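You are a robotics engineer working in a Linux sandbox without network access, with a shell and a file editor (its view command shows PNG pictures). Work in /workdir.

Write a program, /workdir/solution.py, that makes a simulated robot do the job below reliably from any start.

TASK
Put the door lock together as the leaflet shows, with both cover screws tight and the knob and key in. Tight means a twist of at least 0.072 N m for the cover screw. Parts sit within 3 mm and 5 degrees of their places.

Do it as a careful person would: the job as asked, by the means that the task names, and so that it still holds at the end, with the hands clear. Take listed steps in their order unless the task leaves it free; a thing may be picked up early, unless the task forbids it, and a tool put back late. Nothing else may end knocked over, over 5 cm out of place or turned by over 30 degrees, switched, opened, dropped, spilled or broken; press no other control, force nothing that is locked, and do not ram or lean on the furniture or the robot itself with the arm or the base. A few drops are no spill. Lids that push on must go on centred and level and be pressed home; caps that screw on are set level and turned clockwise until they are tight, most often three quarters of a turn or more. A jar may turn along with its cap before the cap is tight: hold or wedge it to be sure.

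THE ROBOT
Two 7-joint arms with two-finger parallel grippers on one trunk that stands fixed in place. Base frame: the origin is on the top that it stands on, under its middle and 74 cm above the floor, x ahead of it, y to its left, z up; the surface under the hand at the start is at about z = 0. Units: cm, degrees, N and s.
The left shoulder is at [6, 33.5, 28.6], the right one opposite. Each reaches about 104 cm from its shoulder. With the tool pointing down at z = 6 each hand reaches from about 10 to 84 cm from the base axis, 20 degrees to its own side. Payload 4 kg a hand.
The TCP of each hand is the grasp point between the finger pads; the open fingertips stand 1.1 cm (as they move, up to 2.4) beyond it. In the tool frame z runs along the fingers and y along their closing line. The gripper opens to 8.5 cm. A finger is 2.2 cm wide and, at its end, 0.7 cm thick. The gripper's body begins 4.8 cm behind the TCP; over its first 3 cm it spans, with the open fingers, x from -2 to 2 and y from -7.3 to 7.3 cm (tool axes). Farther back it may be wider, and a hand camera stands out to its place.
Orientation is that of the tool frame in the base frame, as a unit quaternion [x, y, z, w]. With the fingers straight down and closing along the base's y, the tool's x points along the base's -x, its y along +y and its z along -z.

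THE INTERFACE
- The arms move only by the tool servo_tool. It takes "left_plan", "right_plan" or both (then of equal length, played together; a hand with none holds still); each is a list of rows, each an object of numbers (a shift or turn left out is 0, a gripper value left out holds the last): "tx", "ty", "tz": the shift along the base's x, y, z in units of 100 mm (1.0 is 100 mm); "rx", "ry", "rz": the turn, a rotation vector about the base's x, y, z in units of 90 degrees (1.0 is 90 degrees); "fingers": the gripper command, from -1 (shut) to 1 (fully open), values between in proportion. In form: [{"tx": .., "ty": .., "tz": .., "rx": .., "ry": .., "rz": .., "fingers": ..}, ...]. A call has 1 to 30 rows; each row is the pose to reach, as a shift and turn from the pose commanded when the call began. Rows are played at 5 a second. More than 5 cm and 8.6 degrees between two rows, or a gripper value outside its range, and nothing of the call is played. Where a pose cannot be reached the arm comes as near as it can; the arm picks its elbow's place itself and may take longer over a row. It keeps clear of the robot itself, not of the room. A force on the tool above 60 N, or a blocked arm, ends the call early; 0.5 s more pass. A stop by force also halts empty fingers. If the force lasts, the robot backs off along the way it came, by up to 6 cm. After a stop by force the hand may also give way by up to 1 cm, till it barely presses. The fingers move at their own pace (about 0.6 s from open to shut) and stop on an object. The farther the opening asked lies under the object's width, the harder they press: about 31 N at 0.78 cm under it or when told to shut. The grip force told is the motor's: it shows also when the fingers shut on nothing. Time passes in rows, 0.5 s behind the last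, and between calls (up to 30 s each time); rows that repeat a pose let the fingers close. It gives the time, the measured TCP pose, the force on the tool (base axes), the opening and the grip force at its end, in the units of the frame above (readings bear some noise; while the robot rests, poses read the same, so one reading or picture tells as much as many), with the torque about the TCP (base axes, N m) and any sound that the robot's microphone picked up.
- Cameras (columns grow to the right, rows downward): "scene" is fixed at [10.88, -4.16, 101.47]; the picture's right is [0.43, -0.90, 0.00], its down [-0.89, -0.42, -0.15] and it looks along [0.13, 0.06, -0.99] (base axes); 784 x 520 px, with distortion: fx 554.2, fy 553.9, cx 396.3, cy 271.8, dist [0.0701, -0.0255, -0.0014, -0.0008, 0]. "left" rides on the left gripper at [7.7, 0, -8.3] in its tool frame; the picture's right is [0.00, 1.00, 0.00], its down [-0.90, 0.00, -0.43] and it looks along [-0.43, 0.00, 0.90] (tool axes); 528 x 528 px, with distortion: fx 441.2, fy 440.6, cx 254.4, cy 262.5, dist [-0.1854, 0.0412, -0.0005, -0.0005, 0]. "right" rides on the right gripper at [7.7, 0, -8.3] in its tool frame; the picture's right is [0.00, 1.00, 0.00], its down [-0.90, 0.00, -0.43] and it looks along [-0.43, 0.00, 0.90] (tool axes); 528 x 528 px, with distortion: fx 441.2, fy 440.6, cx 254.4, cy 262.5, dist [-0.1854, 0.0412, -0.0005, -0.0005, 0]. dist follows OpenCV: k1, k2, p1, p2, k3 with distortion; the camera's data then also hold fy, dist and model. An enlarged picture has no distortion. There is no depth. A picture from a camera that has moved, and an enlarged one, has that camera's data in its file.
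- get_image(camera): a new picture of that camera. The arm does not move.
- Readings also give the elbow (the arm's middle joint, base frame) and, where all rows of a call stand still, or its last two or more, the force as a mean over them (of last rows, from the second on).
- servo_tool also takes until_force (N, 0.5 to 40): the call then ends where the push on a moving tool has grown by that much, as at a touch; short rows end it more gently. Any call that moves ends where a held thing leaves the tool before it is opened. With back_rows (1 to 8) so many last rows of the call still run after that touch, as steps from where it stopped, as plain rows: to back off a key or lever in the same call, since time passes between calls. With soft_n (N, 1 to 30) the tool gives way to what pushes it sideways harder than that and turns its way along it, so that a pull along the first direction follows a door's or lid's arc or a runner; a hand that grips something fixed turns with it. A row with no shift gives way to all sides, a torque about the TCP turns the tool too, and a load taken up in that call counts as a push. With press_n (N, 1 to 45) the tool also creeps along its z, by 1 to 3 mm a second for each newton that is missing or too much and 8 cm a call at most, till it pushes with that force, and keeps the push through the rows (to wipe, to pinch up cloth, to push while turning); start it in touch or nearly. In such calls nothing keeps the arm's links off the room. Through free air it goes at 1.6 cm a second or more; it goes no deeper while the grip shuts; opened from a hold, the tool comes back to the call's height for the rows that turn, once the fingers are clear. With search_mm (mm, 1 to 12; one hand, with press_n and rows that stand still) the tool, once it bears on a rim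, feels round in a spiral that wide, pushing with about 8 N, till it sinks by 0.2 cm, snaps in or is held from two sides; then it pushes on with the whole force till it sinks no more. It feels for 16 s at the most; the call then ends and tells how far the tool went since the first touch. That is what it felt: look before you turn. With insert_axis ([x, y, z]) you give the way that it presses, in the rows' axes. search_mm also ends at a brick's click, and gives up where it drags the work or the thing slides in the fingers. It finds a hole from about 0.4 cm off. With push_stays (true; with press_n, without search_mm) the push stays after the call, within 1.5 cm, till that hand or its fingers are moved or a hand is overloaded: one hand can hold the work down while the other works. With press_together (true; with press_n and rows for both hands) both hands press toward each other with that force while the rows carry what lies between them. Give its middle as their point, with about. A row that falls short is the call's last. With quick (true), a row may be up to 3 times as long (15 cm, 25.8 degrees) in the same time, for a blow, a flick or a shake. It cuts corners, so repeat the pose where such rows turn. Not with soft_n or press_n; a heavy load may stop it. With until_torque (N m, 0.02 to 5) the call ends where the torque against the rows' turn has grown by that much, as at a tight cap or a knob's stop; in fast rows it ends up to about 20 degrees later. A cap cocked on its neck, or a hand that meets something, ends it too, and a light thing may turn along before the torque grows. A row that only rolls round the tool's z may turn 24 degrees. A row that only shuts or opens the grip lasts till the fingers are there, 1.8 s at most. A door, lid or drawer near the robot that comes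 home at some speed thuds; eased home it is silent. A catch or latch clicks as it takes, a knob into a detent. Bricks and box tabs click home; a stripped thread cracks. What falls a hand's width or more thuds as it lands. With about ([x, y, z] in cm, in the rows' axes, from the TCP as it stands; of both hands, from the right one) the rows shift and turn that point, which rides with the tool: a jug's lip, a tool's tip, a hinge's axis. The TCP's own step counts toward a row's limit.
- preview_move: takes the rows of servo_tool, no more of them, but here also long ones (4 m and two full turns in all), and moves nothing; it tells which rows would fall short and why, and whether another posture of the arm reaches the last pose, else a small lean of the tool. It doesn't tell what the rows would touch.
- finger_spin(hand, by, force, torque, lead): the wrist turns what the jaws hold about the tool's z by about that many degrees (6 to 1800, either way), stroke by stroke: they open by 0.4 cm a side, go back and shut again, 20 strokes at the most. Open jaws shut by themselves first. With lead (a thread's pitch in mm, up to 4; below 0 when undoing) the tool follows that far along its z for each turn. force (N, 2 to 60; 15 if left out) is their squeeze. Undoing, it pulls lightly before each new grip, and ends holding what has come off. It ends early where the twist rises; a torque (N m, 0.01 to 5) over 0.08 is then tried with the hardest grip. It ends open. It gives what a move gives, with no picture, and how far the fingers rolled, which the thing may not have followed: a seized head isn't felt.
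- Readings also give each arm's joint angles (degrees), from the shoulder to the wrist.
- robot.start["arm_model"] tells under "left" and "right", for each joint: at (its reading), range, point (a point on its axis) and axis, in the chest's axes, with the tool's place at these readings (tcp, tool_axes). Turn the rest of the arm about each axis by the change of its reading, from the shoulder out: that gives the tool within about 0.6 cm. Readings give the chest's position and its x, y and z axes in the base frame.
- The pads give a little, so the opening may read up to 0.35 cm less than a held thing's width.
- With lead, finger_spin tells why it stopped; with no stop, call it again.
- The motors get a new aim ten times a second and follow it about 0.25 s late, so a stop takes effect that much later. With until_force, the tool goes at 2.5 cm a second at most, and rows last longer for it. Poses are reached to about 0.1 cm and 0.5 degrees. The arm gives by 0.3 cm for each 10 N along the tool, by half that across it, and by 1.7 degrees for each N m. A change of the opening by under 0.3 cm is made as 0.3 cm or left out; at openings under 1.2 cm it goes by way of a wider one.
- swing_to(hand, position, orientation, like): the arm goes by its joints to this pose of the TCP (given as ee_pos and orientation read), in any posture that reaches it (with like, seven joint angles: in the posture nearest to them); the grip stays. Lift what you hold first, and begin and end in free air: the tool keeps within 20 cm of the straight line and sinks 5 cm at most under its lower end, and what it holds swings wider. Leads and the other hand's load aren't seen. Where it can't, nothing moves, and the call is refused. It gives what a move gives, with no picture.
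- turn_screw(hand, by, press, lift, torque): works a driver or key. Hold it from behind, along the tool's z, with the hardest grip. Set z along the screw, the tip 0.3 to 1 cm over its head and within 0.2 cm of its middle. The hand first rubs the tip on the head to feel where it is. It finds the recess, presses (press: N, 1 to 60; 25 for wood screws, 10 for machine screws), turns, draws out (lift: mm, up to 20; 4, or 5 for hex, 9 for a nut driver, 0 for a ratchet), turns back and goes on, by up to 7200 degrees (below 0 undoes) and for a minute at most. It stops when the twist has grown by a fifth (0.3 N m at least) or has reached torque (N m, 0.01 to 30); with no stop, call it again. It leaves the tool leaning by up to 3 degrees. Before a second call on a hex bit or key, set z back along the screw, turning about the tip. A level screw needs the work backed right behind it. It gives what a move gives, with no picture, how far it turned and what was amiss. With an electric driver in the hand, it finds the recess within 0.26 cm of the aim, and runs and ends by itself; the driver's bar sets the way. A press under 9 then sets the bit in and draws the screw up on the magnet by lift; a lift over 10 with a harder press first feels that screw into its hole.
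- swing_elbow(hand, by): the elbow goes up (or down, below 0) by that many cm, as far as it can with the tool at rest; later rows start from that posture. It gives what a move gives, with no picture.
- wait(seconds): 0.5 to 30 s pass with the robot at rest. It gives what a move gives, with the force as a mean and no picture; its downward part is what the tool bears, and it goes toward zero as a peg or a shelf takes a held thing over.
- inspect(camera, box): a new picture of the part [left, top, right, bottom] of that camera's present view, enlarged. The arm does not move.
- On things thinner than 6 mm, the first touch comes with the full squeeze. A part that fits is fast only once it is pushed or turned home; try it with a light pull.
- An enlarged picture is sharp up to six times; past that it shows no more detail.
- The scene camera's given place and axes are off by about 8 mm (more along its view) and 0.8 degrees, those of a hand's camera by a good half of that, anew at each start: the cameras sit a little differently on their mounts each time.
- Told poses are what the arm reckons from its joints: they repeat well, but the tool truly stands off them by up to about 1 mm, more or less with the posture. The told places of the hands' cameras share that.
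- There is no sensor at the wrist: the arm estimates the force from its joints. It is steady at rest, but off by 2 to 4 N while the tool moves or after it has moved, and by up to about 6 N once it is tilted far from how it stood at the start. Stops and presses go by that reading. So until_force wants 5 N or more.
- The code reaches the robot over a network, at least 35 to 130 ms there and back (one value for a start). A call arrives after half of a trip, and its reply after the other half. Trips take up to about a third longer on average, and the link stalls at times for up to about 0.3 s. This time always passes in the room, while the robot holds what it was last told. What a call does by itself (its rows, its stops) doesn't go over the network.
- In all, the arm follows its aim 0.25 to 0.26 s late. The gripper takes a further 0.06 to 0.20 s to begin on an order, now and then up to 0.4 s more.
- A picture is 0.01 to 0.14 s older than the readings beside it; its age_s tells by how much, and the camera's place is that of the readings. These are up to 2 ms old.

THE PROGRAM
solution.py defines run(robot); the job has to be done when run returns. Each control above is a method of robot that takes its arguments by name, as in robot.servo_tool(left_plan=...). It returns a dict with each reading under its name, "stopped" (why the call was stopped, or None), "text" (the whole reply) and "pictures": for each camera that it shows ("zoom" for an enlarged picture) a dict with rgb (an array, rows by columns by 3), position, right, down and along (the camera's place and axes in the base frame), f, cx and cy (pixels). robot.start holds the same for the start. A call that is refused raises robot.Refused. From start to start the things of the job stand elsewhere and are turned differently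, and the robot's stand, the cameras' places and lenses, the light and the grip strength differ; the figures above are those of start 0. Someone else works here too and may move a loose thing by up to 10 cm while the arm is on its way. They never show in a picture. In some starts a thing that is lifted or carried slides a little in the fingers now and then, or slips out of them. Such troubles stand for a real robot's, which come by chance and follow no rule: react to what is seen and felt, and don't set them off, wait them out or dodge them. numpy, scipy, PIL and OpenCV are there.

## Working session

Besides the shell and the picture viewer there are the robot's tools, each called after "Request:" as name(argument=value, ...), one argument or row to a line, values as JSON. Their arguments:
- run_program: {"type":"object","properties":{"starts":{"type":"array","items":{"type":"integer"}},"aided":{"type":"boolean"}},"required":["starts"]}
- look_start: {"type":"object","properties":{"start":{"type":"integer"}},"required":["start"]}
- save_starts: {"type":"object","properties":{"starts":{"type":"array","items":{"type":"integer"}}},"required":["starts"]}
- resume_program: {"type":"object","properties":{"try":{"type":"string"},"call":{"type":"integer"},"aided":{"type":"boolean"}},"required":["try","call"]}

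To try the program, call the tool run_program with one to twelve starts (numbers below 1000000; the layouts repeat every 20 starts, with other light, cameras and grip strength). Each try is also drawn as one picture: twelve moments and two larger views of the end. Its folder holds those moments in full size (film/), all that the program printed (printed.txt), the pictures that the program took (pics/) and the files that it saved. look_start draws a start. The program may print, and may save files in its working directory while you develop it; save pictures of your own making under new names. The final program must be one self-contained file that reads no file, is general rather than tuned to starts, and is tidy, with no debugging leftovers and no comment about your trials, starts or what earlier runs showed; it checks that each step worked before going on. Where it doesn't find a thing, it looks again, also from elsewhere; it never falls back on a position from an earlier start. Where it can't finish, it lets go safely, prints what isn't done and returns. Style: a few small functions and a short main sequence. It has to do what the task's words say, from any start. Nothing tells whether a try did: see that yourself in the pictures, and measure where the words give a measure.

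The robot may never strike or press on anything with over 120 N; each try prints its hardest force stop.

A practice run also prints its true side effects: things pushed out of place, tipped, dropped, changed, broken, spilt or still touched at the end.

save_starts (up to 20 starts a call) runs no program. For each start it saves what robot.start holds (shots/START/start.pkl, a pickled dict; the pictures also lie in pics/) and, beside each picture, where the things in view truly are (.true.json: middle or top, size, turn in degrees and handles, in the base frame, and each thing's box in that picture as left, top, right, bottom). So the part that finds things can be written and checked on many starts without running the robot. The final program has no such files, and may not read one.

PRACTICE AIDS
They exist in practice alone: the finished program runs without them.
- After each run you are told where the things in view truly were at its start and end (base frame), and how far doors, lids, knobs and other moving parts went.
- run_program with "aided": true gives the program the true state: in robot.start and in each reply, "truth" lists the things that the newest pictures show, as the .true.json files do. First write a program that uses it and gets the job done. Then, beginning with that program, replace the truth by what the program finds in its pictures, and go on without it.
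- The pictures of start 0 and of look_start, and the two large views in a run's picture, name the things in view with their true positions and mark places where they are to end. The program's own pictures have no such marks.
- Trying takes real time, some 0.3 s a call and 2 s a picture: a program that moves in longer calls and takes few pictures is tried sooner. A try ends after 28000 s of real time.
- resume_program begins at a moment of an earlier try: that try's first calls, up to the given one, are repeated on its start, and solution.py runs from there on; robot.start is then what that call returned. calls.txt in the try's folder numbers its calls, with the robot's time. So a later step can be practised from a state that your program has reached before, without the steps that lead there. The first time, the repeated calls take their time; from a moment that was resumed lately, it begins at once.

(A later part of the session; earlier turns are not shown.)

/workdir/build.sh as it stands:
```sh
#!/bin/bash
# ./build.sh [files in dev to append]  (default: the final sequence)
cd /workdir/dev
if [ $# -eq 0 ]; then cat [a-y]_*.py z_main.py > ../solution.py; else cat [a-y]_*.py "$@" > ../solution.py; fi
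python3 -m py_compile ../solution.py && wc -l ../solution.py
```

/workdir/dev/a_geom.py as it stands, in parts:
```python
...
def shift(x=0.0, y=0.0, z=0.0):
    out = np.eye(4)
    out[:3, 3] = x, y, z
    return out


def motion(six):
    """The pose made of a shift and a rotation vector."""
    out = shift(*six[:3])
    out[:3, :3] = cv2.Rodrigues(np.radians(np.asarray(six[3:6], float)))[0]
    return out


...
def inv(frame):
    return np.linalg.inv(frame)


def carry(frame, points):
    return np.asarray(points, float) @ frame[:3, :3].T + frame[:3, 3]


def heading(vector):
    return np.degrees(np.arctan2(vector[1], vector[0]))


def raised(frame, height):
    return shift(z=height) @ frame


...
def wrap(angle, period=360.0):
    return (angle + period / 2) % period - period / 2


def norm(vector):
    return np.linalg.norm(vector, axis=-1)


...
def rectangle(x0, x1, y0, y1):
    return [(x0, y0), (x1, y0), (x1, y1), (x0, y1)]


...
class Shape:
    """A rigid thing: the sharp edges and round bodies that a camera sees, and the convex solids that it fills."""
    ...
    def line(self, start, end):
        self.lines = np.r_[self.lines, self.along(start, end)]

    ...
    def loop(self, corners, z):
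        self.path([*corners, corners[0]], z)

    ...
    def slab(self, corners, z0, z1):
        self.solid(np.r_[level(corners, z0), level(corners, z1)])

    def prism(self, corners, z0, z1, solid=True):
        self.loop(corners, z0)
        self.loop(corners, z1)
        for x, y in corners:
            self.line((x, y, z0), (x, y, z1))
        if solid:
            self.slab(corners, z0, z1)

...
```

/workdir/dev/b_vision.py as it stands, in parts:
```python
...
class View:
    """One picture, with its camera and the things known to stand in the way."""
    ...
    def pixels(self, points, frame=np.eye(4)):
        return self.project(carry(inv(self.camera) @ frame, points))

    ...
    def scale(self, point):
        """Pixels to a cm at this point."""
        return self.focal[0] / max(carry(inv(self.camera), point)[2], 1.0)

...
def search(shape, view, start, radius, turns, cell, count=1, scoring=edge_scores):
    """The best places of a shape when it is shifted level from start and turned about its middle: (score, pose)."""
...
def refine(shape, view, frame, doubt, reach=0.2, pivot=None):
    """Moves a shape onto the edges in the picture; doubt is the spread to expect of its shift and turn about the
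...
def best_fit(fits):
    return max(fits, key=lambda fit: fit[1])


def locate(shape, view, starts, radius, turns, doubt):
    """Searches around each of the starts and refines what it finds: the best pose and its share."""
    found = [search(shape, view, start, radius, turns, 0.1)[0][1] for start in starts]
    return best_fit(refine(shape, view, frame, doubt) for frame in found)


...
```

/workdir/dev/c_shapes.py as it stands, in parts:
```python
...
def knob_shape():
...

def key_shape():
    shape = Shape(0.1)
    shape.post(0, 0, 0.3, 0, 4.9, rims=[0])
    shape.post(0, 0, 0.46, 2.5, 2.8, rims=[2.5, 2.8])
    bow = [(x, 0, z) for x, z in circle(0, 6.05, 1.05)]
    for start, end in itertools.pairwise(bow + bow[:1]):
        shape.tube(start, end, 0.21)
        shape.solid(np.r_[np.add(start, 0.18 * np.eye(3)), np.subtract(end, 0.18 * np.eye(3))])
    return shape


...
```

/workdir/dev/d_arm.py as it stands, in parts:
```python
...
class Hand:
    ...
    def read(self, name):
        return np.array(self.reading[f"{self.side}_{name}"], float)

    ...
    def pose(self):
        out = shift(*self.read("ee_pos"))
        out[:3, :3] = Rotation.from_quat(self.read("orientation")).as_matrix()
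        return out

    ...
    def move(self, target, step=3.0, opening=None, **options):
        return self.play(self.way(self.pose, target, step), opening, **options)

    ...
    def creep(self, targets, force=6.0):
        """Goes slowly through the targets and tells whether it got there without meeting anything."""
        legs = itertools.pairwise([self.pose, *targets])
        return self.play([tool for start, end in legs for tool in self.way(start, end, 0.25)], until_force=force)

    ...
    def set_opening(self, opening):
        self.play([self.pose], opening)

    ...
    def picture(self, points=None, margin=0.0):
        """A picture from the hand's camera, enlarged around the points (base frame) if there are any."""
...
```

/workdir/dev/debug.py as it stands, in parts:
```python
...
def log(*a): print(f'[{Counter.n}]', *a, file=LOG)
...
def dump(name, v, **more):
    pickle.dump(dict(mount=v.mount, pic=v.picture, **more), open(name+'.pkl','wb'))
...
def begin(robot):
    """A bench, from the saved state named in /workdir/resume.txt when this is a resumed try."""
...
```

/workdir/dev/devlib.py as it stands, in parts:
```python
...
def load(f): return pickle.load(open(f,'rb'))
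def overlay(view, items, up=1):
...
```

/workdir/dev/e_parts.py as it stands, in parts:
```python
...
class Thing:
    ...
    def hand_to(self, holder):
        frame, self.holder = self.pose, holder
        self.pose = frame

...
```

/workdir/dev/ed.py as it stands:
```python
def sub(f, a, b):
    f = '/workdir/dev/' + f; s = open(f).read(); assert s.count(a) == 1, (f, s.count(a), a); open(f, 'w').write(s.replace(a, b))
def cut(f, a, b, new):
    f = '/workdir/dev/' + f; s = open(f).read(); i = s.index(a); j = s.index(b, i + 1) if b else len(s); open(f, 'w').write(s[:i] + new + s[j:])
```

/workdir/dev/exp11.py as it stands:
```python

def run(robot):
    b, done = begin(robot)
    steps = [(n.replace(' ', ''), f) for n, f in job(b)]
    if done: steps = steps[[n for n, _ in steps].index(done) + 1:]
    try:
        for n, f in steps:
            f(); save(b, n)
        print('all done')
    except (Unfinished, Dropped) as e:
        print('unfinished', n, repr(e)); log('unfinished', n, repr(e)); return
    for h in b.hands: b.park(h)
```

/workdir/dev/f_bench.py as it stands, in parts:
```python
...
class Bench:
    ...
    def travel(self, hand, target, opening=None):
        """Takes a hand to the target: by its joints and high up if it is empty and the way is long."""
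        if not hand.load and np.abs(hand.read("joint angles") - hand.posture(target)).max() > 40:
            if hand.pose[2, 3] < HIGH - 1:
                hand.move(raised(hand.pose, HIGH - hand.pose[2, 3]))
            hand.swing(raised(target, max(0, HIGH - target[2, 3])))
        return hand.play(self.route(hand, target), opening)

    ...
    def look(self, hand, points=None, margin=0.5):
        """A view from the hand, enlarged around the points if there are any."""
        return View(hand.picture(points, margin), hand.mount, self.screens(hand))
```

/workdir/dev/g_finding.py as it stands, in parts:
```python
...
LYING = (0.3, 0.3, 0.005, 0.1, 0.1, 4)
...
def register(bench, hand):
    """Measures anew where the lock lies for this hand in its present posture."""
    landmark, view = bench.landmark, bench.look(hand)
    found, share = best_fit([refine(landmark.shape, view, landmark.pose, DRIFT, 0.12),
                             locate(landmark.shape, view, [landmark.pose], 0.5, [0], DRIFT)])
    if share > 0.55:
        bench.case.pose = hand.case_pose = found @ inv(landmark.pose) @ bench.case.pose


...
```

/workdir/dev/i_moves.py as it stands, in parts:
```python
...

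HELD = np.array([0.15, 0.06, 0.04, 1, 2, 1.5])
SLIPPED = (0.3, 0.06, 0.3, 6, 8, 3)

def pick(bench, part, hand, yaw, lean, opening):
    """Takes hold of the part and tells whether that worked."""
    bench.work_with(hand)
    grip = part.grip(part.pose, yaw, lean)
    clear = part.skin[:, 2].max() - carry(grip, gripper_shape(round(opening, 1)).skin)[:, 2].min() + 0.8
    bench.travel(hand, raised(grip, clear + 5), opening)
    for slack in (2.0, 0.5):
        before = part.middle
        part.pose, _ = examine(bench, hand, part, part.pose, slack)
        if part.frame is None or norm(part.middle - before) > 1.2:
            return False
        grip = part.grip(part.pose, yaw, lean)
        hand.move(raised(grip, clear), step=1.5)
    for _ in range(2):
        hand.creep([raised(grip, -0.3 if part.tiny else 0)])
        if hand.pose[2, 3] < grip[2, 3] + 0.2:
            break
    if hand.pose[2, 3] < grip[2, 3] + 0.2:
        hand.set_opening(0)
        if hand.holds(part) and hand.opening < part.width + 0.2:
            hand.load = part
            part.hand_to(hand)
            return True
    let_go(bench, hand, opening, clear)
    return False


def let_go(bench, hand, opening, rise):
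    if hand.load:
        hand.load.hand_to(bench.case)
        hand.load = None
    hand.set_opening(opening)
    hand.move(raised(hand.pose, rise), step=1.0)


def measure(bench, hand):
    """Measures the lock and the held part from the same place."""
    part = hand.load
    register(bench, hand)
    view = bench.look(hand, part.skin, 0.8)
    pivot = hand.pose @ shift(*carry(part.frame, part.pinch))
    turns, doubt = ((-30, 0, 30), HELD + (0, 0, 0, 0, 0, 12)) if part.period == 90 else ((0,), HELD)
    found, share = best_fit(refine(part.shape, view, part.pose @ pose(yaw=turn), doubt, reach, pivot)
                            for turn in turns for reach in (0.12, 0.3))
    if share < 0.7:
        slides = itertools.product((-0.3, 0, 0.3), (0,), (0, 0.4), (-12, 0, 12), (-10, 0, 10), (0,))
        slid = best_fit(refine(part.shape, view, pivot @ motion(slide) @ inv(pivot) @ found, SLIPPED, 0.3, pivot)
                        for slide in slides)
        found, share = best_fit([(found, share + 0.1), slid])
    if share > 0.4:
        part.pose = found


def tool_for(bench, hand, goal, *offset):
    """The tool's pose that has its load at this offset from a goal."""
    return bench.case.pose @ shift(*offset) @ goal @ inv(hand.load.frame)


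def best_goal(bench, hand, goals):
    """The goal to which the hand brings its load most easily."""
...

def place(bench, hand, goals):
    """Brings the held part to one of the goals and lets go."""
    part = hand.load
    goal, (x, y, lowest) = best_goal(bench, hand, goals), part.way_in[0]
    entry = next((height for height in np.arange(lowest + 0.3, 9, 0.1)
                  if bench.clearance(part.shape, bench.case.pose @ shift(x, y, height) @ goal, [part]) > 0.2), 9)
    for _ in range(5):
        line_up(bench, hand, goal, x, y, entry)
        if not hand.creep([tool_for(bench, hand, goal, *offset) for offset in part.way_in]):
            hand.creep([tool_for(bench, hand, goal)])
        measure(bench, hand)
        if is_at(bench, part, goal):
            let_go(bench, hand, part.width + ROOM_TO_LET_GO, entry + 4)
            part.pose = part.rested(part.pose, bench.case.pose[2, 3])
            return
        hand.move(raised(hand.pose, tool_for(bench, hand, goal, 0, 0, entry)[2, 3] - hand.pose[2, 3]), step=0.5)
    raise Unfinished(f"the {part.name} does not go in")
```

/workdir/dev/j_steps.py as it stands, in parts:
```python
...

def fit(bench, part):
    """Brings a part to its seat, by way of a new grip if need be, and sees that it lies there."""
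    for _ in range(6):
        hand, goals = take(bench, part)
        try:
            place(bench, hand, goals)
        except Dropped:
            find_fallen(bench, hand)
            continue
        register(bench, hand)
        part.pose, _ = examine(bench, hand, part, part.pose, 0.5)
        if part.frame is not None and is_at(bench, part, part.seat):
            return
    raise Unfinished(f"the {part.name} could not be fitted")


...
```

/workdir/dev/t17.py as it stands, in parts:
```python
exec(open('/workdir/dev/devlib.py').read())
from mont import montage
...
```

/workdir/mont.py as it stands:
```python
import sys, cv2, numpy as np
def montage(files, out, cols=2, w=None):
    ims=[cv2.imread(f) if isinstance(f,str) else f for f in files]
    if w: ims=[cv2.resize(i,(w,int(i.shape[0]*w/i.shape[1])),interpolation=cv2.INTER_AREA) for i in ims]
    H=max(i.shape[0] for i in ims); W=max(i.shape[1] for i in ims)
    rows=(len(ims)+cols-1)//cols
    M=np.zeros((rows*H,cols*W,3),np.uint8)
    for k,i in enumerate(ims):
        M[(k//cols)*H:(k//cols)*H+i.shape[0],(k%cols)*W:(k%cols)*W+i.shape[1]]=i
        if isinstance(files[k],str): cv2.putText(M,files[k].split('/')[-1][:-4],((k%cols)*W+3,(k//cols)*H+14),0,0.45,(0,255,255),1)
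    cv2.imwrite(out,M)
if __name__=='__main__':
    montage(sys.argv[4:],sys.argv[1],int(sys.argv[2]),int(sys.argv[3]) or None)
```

View /workdir/tmp/m.png

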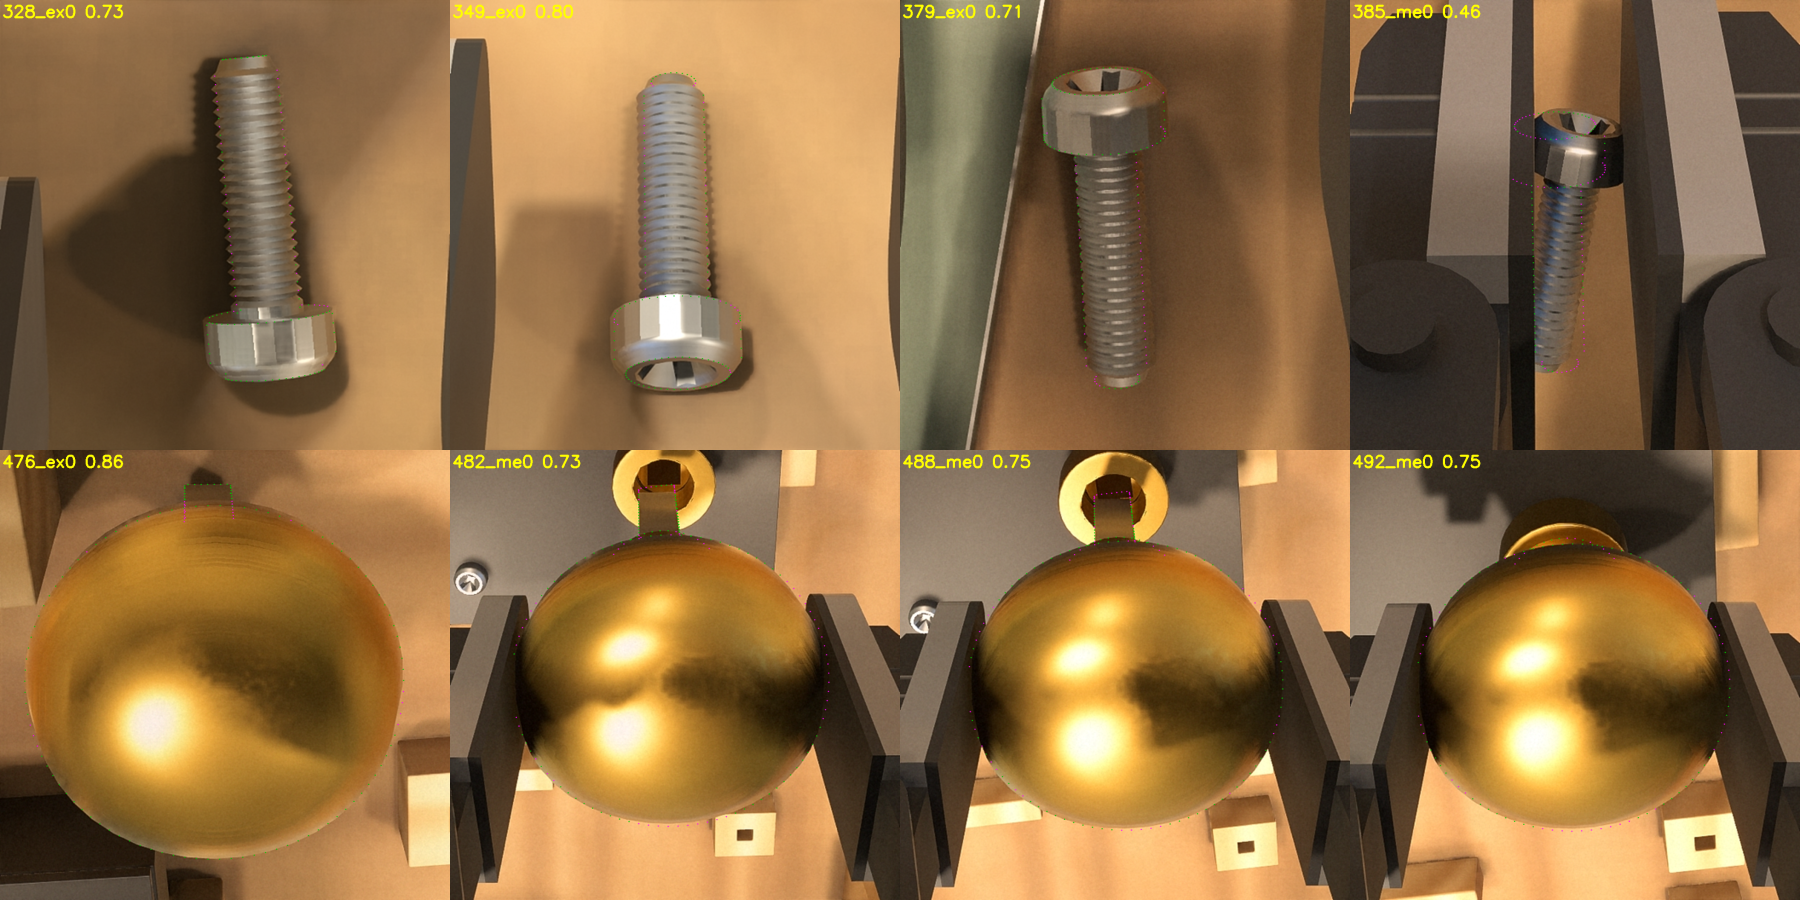

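```bash
cd /workdir && grep -E "^(49[3-7]) " runs/026_start6/calls.txt; head -3 runs/026_start6/calls.txt
python3 - <<'E'
exec(open('/workdir/dev/ed.py').read())
sub('i_moves.py','''            part.hand_to(hand)
''','''            part.hand_to(hand)
            part.frame = shift(y=-carry(part.frame, part.pinch)[1]) @ part.frame
''')
sub('i_moves.py','SLIPPED = (0.3, 0.06,','SLIPPED = (0.3, 0.1,')
sub('g_finding.py','''    landmark, view = bench.landmark, bench.look(hand)
''','''    if norm((hand.pose - bench.case.pose)[:2, 3]) > 13:
        return
    landmark, view = bench.landmark, bench.look(hand)
''')
E
cat > dev/exp12.py <<'E'

def run(robot):
    b, done = begin(robot)
    k = b.parts['knob']; h = b.hands[1]
    k.frame = shift(2.4, -2.7, .45) @ pose(yaw=-7)
    base = heading(h.pose[:, 0]) + 180
    for n, d in enumerate((0, 6, 17, 33, 45, -24, -9, 62)):
        k.yaws = np.array([base + d - heading(k.pose[:, 0])]); F = k.frame
        grip = k.grip(k.pose, base + d, 0)
        h.move(raised(grip, 5), opening=6.4); h.creep([grip]); h.set_opening(0); h.load = k; k.hand_to(h); g = h.pose
        h.move(raised(g, 5), step=1); h.move(shift(-6, -8 if n % 2 else 19, 5) @ g)
        v = b.look(h, carry(k.pose, [(0, 0, 0), (0, 0, 2)]), 0.7); r = h.robot.get_image(camera='right')
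        t = [t for t in r['truth'] if t['name'] == 'door knob']
        dump(f'knob{n}', v, tool=h.pose, guess=k.pose, truth=t); log(n, t, [(t['name'], t['yaw']) for t in r['truth'] if 'follower' in t['name']])
        dump(f'knobw{n}', b.look(h, k.skin, 0.8), tool=h.pose, guess=k.pose, truth=t)
        h.move(raised(g, 5)); h.move(raised(g, 3.6), step=1); h.creep([g]); let_go(b, h, 6.4, 4); k.frame = F
E
./build.sh debug.py exp12.py; echo /workdir/runs/026_start6/state_knob.pkl > resume.txt
```

```text
493 800.4 s servo_tool
494 802.6 s servo_tool
495 802.7 s get_image
496 803.0 s inspect
497 805.1 s servo_tool
1 1.3 s servo_tool
2 6.0 s swing_to
3 7.6 s servo_tool
1464 ../solution.py
```

Request:
resume_program(
  try="026_start6",
  call=496,
  aided=true,
)

```text
start 6: the program ran to its end; ended at 972 s after 104 calls; force stops 0; side effects: none; picture: runs/027_start6/film.png
truly, at the start (base frame, cm): dead bolt middle [21.5, 12.3, 1.9], turned 177.0 degrees; lock lever middle [26.0, 26.2, 2.0], turned -90.0 degrees; lock lever middle [32.2, 26.2, 2.0], turned -90.0 degrees; lock lever middle [38.4, 26.2, 2.0], turned -90.0 degrees; latch follower middle [38.6, 17.0, 2.2], turned -39.0 degrees; spring latch middle [47.2, 14.2, 1.9], turned -73.0 degrees; lock cover middle [28.0, -26.0, 2.9], turned -90.0 degrees; door knob middle [45.5, -15.6, 4.8], turned -5.0 degrees; door key middle [47.7, -2.5, 4.8], turned -90.0 degrees; cover screw middle [48.5, -22.8, 1.3], turned -79.0 degrees; cover screw middle [51.7, -0.6, 1.3], turned 41.0 degrees; electric cross screwdriver middle [46.9, -31.5, 16.9], turned -90.0 degrees; way bar (green end pushed in: it drives in; red: o middle [46.4, -31.5, 11.8], slid to 0.5 (shut -0.5, open 0.5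); lock leaflet middle [63.7, -6.5, 13.3], turned -90.0 degrees; lock work board middle [36.5, -6.5, 2.3], turned -90.0 degrees; lock case middle [34.0, -6.5, 2.5], turned -90.0 degrees
truly, at the end (base frame, cm): dead bolt middle [31.7, -2.4, 2.3], turned -91.0 degrees; latch follower middle [36.4, -9.3, 2.3], turned -98.0 degrees; spring latch middle [36.4, -4.3, 2.3], turned -92.0 degrees; lock cover middle [34.0, -6.4, 4.0], turned -91.0 degrees; door knob middle [36.4, -9.3, 5.2], turned 82.0 degrees; door key middle [47.7, -2.5, 4.8], turned -90.0 degrees; cover screw middle [34.1, -2.0, 2.8], turned 127.0 degrees; cover screw middle [30.9, -12.2, 2.8], turned -64.0 degrees; lock case middle [34.0, -6.5, 2.5], turned -91.0 degrees; lock work board middle [36.5, -6.5, 2.3], turned -90.0 degrees; way bar (green end pushed in: it drives in; red: o middle [46.3, -31.3, 11.9], slid to 0.5 (shut -0.5, open 0.5); electric cross screwdriver middle [46.9, -31.3, 16.9], turned -91.0 degrees; electric cross screwdriver shaft middle [46.8, -31.4, 6.5], turned to -4661.5 degrees (shut 0.0, open 360.0); tool block middle [46.7, -31.4, 4.5], turned -90.0 degrees; lock leaflet middle [63.7, -6.5, 13.3], turned -90.0 degrees; cross screwdriver middle [34.0, -41.5, 2.5], turned 0.0 degrees
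truly, parts that move: way bar (green end pushed in: it drives in; red: o slides from -5 (shut) to 5 (open) mm: 5 at the start, 5 to 5 on the way, 5 at the end; electric cross screwdriver shaft turns from 0 (shut) to 360 (open) degrees: -4661.5 at the start, -4661.5 to -4661.5 on the way, -4661.5 at the end
```

```bash
cd /workdir && cut -c1-230 runs/027_start6/log.txt | grep -v shut; cat > dev/t20.py <<'E'
exec(open('/workdir/dev/devlib.py').read())
from mont import montage
ims=[]
for n in range(8):
    d=load(f'runs/027_start6/knob{n}.pkl'); v=View(d['pic'],d['mount']); F=d['guess'].copy()
    if d['truth']: F=pose(F[:3,3],d['truth'][0]['yaw']+90)
    im=overlay(v,[(knob_shape(),F)],2); cv2.putText(im,'%.0f'%wrap(heading(F[:,0])-heading(d['tool'][:,0]),90),(5,40),0,1.3,(0,255,255),3); ims.append(im)
montage(ims,'tmp/m.png',4,450)
E
python3 dev/t20.py
```

```text
[498] creep 5.02 True left [ 0.04  0.03 -0.05] F [0.  1.1 0.7]
[503] 0 [{'name': 'door knob', 'centre': [30.3, 9.8, 10.1], 'size': [4.8, 4.8, 7.6], 'yaw': 82.0, 'tilt': 0, 'foot_top_z': [6.3, 13.9]}] [('latch follower', -98.0)]
[507] creep 3.62 True left [ 0.04 -0.02  0.03] F [0.4 1.1 2.5]
[511] creep 5.00 True left [-0.1   0.04 -0.08] F [0.5 0.8 0.3]
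[516] 1 [{'name': 'door knob', 'centre': [30.2, -17.2, 10.2], 'size': [4.8, 4.8, 7.6], 'yaw': 82.0, 'tilt': 1, 'foot_top_z': [6.3, 14.0]}] [('latch follower', -98.0)]
[520] creep 3.65 True left [ 0.02 -0.01 -0.01] F [-0.1 -0.2 -0.7]
[524] creep 5.01 True left [ 0.02 -0.04 -0.01] F [ 0.2 -0.2  1. ]
[529] 2 [{'name': 'door knob', 'centre': [30.2, 9.7, 10.2], 'size': [4.8, 4.8, 7.6], 'yaw': 82.0, 'tilt': 0, 'foot_top_z': [6.3, 14.0]}] [('latch follower', -98.0)]
[533] creep 3.57 True left [0.03 0.01 0.02] F [ 0.1  0.5 -0.4]
[537] creep 5.10 True left [-0.02  0.01 -0.07] F [0.4 0.8 1.2]
[542] 3 [{'name': 'door knob', 'centre': [30.2, -17.3, 10.2], 'size': [4.8, 4.8, 7.6], 'yaw': 81.0, 'tilt': 1, 'foot_top_z': [6.3, 14.0]}] [('latch follower', -99.0)]
[546] creep 3.61 True left [0.01 0.01 0.  ] F [ 0.2 -0.3 -0.3]
[550] creep 4.95 True left [-0.04  0.    0.01] F [ 1.1  0.8 -0.4]
[555] 4 [{'name': 'door knob', 'centre': [30.2, 9.7, 10.2], 'size': [4.8, 4.8, 7.6], 'yaw': 81.0, 'tilt': 0, 'foot_top_z': [6.3, 14.0]}] [('latch follower', -99.0)]
[559] creep 3.56 True left [ 0.02 -0.03  0.05] F [ 0.3  0.4 -0.1]
[563] creep 4.98 True left [0.05 0.01 0.01] F [1.3 1.7 2.1]
[568] 5 [{'name': 'door knob', 'centre': [30.2, -17.3, 10.1], 'size': [4.8, 4.8, 7.6], 'yaw': 81.0, 'tilt': 0, 'foot_top_z': [6.3, 13.9]}] [('latch follower', -99.0)]
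[572] creep 3.56 True left [0.04 0.   0.04] F [ 0.9  0.4 -0.4]
[576] creep 4.99 True left [-0.03 -0.08 -0.03] F [0.2 1.7 1.7]
[581] 6 [{'name': 'door knob', 'centre': [30.3, 9.7, 10.2], 'size': [4.8, 4.8, 7.6], 'yaw': 82.0, 'tilt': 0, 'foot_top_z': [6.4, 14.0]}] [('latch follower', -98.0)]
[585] creep 3.55 True left [ 0.03 -0.01  0.04] F [-0.9  1.4  0.3]
[589] creep 4.99 True left [-0.03  0.03  0.  ] F [-0.3 -0.7  0.3]
[594] 7 [{'name': 'door knob', 'centre': [30.3, -17.3, 10.1], 'size': [4.8, 4.8, 7.6], 'yaw': 82.0, 'tilt': 1, 'foot_top_z': [6.2, 13.9]}] [('latch follower', -98.0)]
[598] creep 3.58 True left [0.08 0.   0.05] F [-0.8  0.8 -0.9]
```

View /workdir/tmp/m.png

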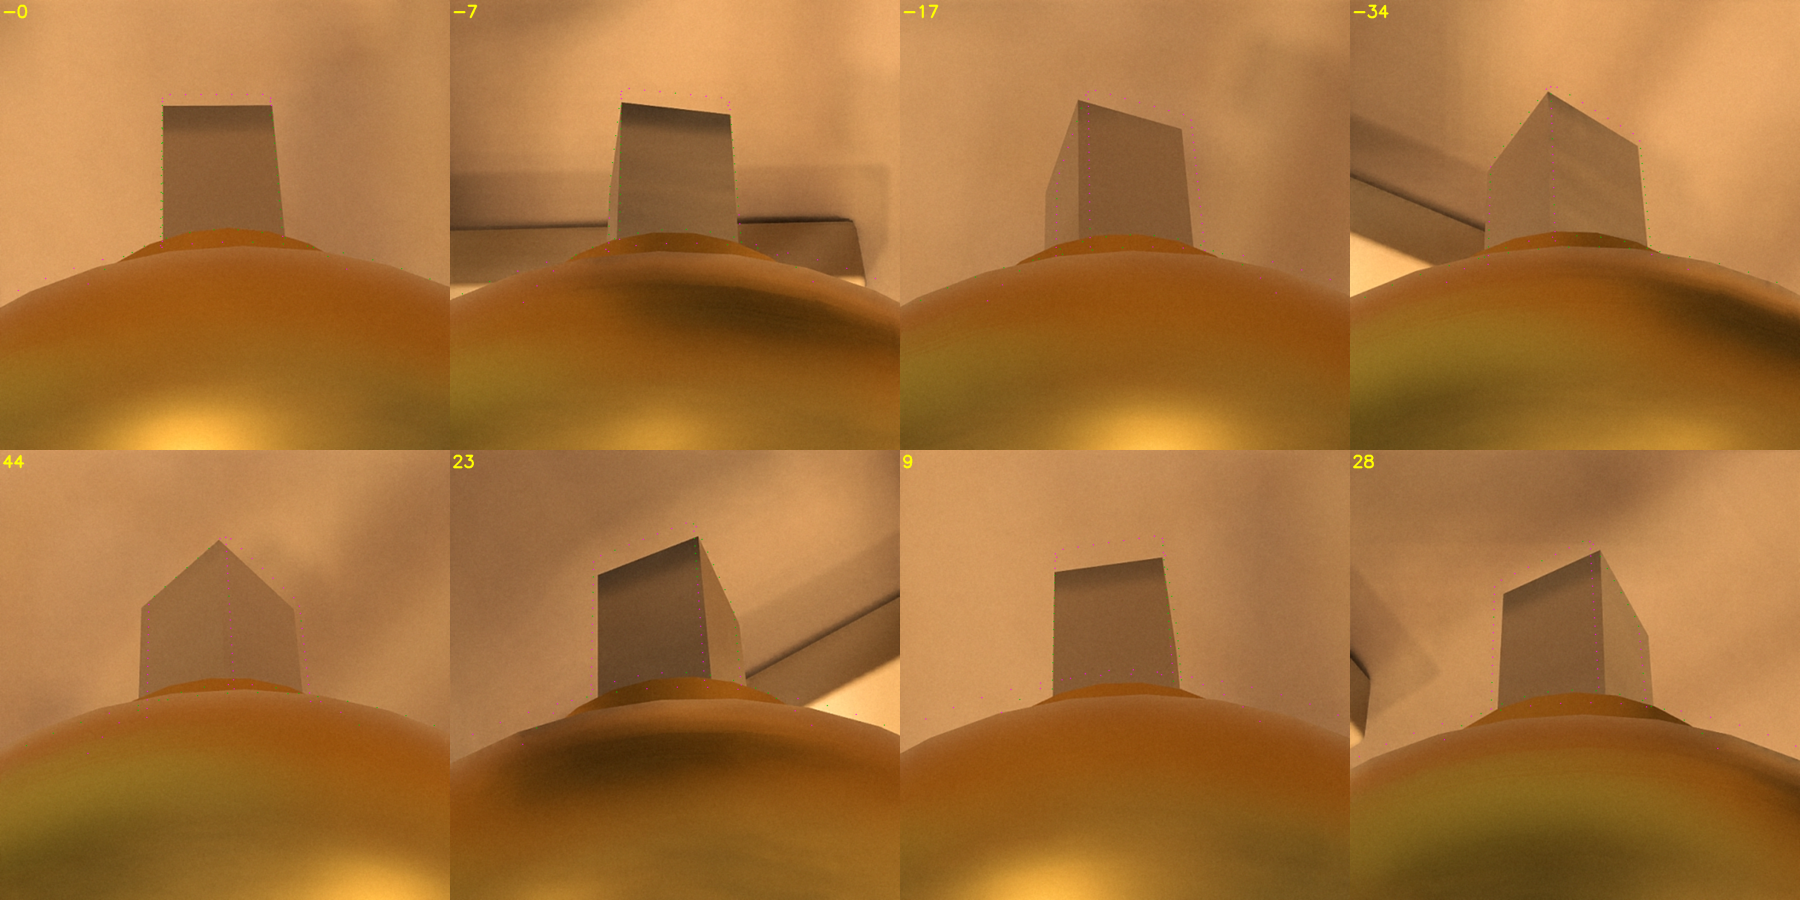

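```bash
cd /workdir && cat > dev/t20.py <<'E'
exec(open('/workdir/dev/devlib.py').read())
sp=Shape(0.04); sp.prism(rectangle(-0.4, 0.4, -0.4, 0.4), 0, 1.6); K=knob_shape()
for tag in ('knob','knobw'):
  for n in range(8):
    d=load(f'runs/027_start6/{tag}{n}.pkl'); F=d['guess']@pose(yaw=20); v=View(d['pic'],d['mount'],[(K,F,-0.015)])
    f,s=best_fit(refine(sp,v,g,(0.2,0.2,0.02,0.1,0.1,5),0.1) for _,g in [search(sp,v,F,0.6,range(-45,45,3),0.03)[0]])
    print(n,'%.1f'%wrap(heading(f[:,0])-d['truth'][0]['yaw'],90),'%.2f'%s,(inv(F)@f)[:3,3].round(2))
E
python3 dev/t20.py
```

```text
0 0.3 0.83 [-0.02 -0.08  0.01]
1 -0.6 0.87 [-0.04 -0.12  0.  ]
2 -0.6 0.79 [-0.08 -0.09  0.01]
3 0.0 0.59 [-0.   -0.07  0.  ]
4 -0.6 0.51 [-0.03 -0.08  0.  ]
5 -1.1 0.85 [-0.07 -0.11  0.  ]
6 3.1 0.79 [-0.05 -0.2  -0.  ]
7 -0.2 0.81 [ 0.11 -0.02  0.01]
0 0.1 0.83 [-0.02 -0.1   0.01]
1 11.8 0.75 [ 0.02 -0.24 -0.  ]
2 -0.7 0.72 [-0.09 -0.12  0.01]
3 0.2 0.68 [-0.   -0.06  0.  ]
4 -2.0 0.52 [-0.02 -0.11  0.  ]
5 -1.0 0.84 [-0.06 -0.11  0.  ]
6 -5.6 0.72 [-0.09 -0.1   0.  ]
7 -0.0 0.80 [ 0.11 -0.01  0.  ]
```

```bash
cd /workdir && cat > dev/t20.py <<'E'
exec(open('/workdir/dev/devlib.py').read())
from mont import montage
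sp=Shape(0.04); sp.prism(rectangle(-0.4, 0.4, -0.4, 0.4), 0, 1.6); K=knob_shape(); ims=[]
for tag,n in (('knob',6),('knobw',1),('knobw',6),('knobw',4)):
    d=load(f'runs/027_start6/{tag}{n}.pkl'); F=d['guess']@pose(yaw=20); v=View(d['pic'],d['mount'],[(K,F,-0.015)])
    g=search(sp,v,F,0.6,range(-45,45,3),0.03)[0][1]
    f,s=refine(sp,v,g,(0.2,0.2,0.02,0.1,0.1,5),0.1)
    print(n,'%.1f %.1f'%(wrap(heading(g[:,0])-d['truth'][0]['yaw'],90),wrap(heading(f[:,0])-d['truth'][0]['yaw'],90)),'%.2f'%s,(inv(F)@f)[:3,3].round(2))
    im=overlay(v,[(sp,f)],4); c=(v.pixels([(0,0,.5)],f)[0]*4).astype(int); r=int(v.scale(f[:3,3])*3.2); ims.append(im[max(0,c[1]-r):c[1]+r,c[0]-r:c[0]+r])
montage(ims,'tmp/m.png',4,450)
E
python3 dev/t20.py
```

```text
6 1.6 3.1 0.79 [-0.05 -0.2  -0.  ]
1 13.6 11.8 0.75 [ 0.02 -0.24 -0.  ]
6 -4.4 -5.6 0.72 [-0.09 -0.1   0.  ]
4 -6.4 -2.0 0.52 [-0.02 -0.11  0.  ]
```

View /workdir/tmp/m.png

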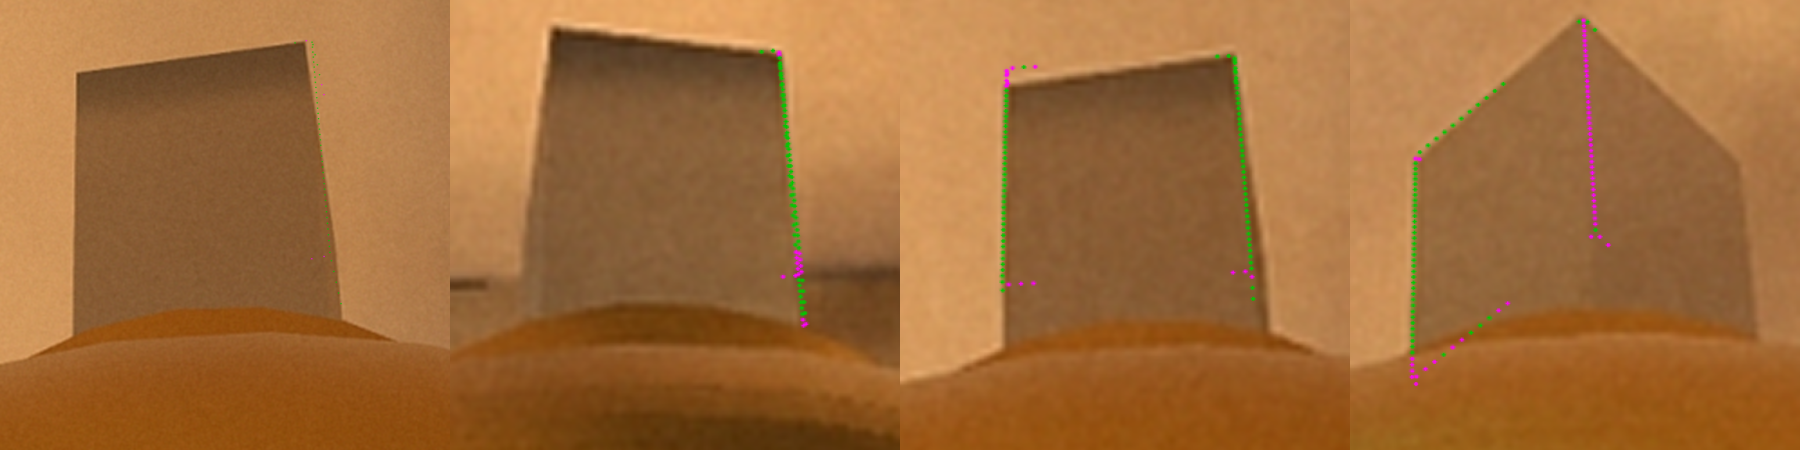

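```bash
cd /workdir && python3 - <<'E'
exec(open('/workdir/dev/ed.py').read())
sub('c_shapes.py','def key_shape():','''def spindle_shape():
    """The end of the knob's square spindle, as far as the hand that holds the knob sees it."""
    shape, corners = Shape(0.04), rectangle(-0.4, 0.4, -0.4, 0.4)
    shape.loop(corners, 0)
    for x, y in corners:
        shape.line((x, y, 0), (x, y, 1))
    shape.slab(corners, 0, 1.5)
    return shape


def key_shape():''')
cut('i_moves.py','    turns, doubt = ((-30','    if share > 0.4:','''    freedom = np.array([1, 1, 1, 1, 1, 1 if part.period == 360 else 0.05])
    found, share = best_fit(refine(part.shape, view, part.pose, HELD * freedom, reach, pivot) for reach in (0.12, 0.3))
    if share < 0.7:
        slides = itertools.product((-0.3, 0, 0.3), (0,), (0, 0.4), (-12, 0, 12) if part.period == 360 else (0,), (-10, 0, 10), (0,))
        slid = best_fit(refine(part.shape, view, pivot @ motion(slide) @ inv(pivot) @ found, SLIPPED * freedom, 0.3, pivot)
                        for slide in slides)
        found, share = best_fit([(found, share + 0.1), slid])
''')
sub('i_moves.py','HELD = np.array([0.15, 0.06, 0.04, 1, 2, 1.5])','HELD = (0.15, 0.06, 0.04, 1, 2, 1.5)')
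sub('j_steps.py','def fit(bench, part):','''def find_square(bench, hand):
    """Measures, over the bare board, how the square spindle of the held knob is turned."""
    knob, spindle = hand.load, spindle_shape()
    for x, y in ((0, 14), (-4, 20), (4, 12)):
        goal = best_goal(bench, hand, [pose((x, y, 4), yaw) for yaw in range(0, 360, 30)])
        bench.travel(hand, tool_for(bench, hand, goal))
        measure(bench, hand)
        view = View(hand.picture(carry(knob.pose, spindle.skin), 0.6), hand.mount)
        found, share = best_fit(locate(spindle, view, [knob.pose], 0.6, range(turn, turn + 15, 3), LYING)
                                for turn in range(0, 90, 15))
        if share > 0.55:
            knob.pose = knob.pose @ pose(yaw=heading((inv(knob.pose) @ found)[:, 0]))
            return


def fit(bench, part):''')
sub('j_steps.py','''            place(bench, hand, goals)
''','''            if part.name == "knob":
                find_square(bench, hand)
            place(bench, hand, goals)
''')
sub('b_vision.py','''def locate(shape, view, starts, radius, turns, doubt):''','''def locate(shape, view, starts, radius, turns, doubt):''')
sub('b_vision.py','''    found = [search(shape, view, start, radius, turns, 0.1)[0][1] for start in starts]
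    return best_fit(refine(shape, view, frame, doubt) for frame in found)''','''    cell = min(0.1, shape.radius / 25)
    found = [search(shape, view, start, radius, turns, cell)[0][1] for start in starts]
    return best_fit(refine(shape, view, frame, doubt, max(2 * cell, 0.1)) for frame in found)''')
E
cat > dev/t20.py <<'E'
exec(open('/workdir/dev/devlib.py').read())
sp=spindle_shape()
for tag in ('knob','knobw'):
  o=[]
  for n in range(8):
    d=load(f'runs/027_start6/{tag}{n}.pkl'); F=d['guess']@pose(yaw=20); v=View(d['pic'],d['mount'])
    f,s=best_fit(locate(sp, v, [F], 0.6, range(turn, turn + 15, 3), LYING) for turn in range(0, 90, 15))
    o.append('%.1f (%.2f)'%(wrap(heading(f[:,0])-d['truth'][0]['yaw'],90),s))
  print(*o)
E
python3 dev/t20.py
```

```text
-0.4 (0.93) -1.0 (0.94) -0.7 (0.98) -0.3 (0.80) 0.3 (0.83) 0.4 (0.96) -0.1 (0.91) -0.3 (0.97)
-0.7 (0.92) -0.7 (0.83) -1.0 (0.96) -0.3 (0.89) 0.3 (0.81) 0.2 (0.92) -0.2 (0.93) -0.2 (0.97)
```

```bash
cd /workdir && ./build.sh debug.py exp11.py
```

```text
1487 ../solution.py
```

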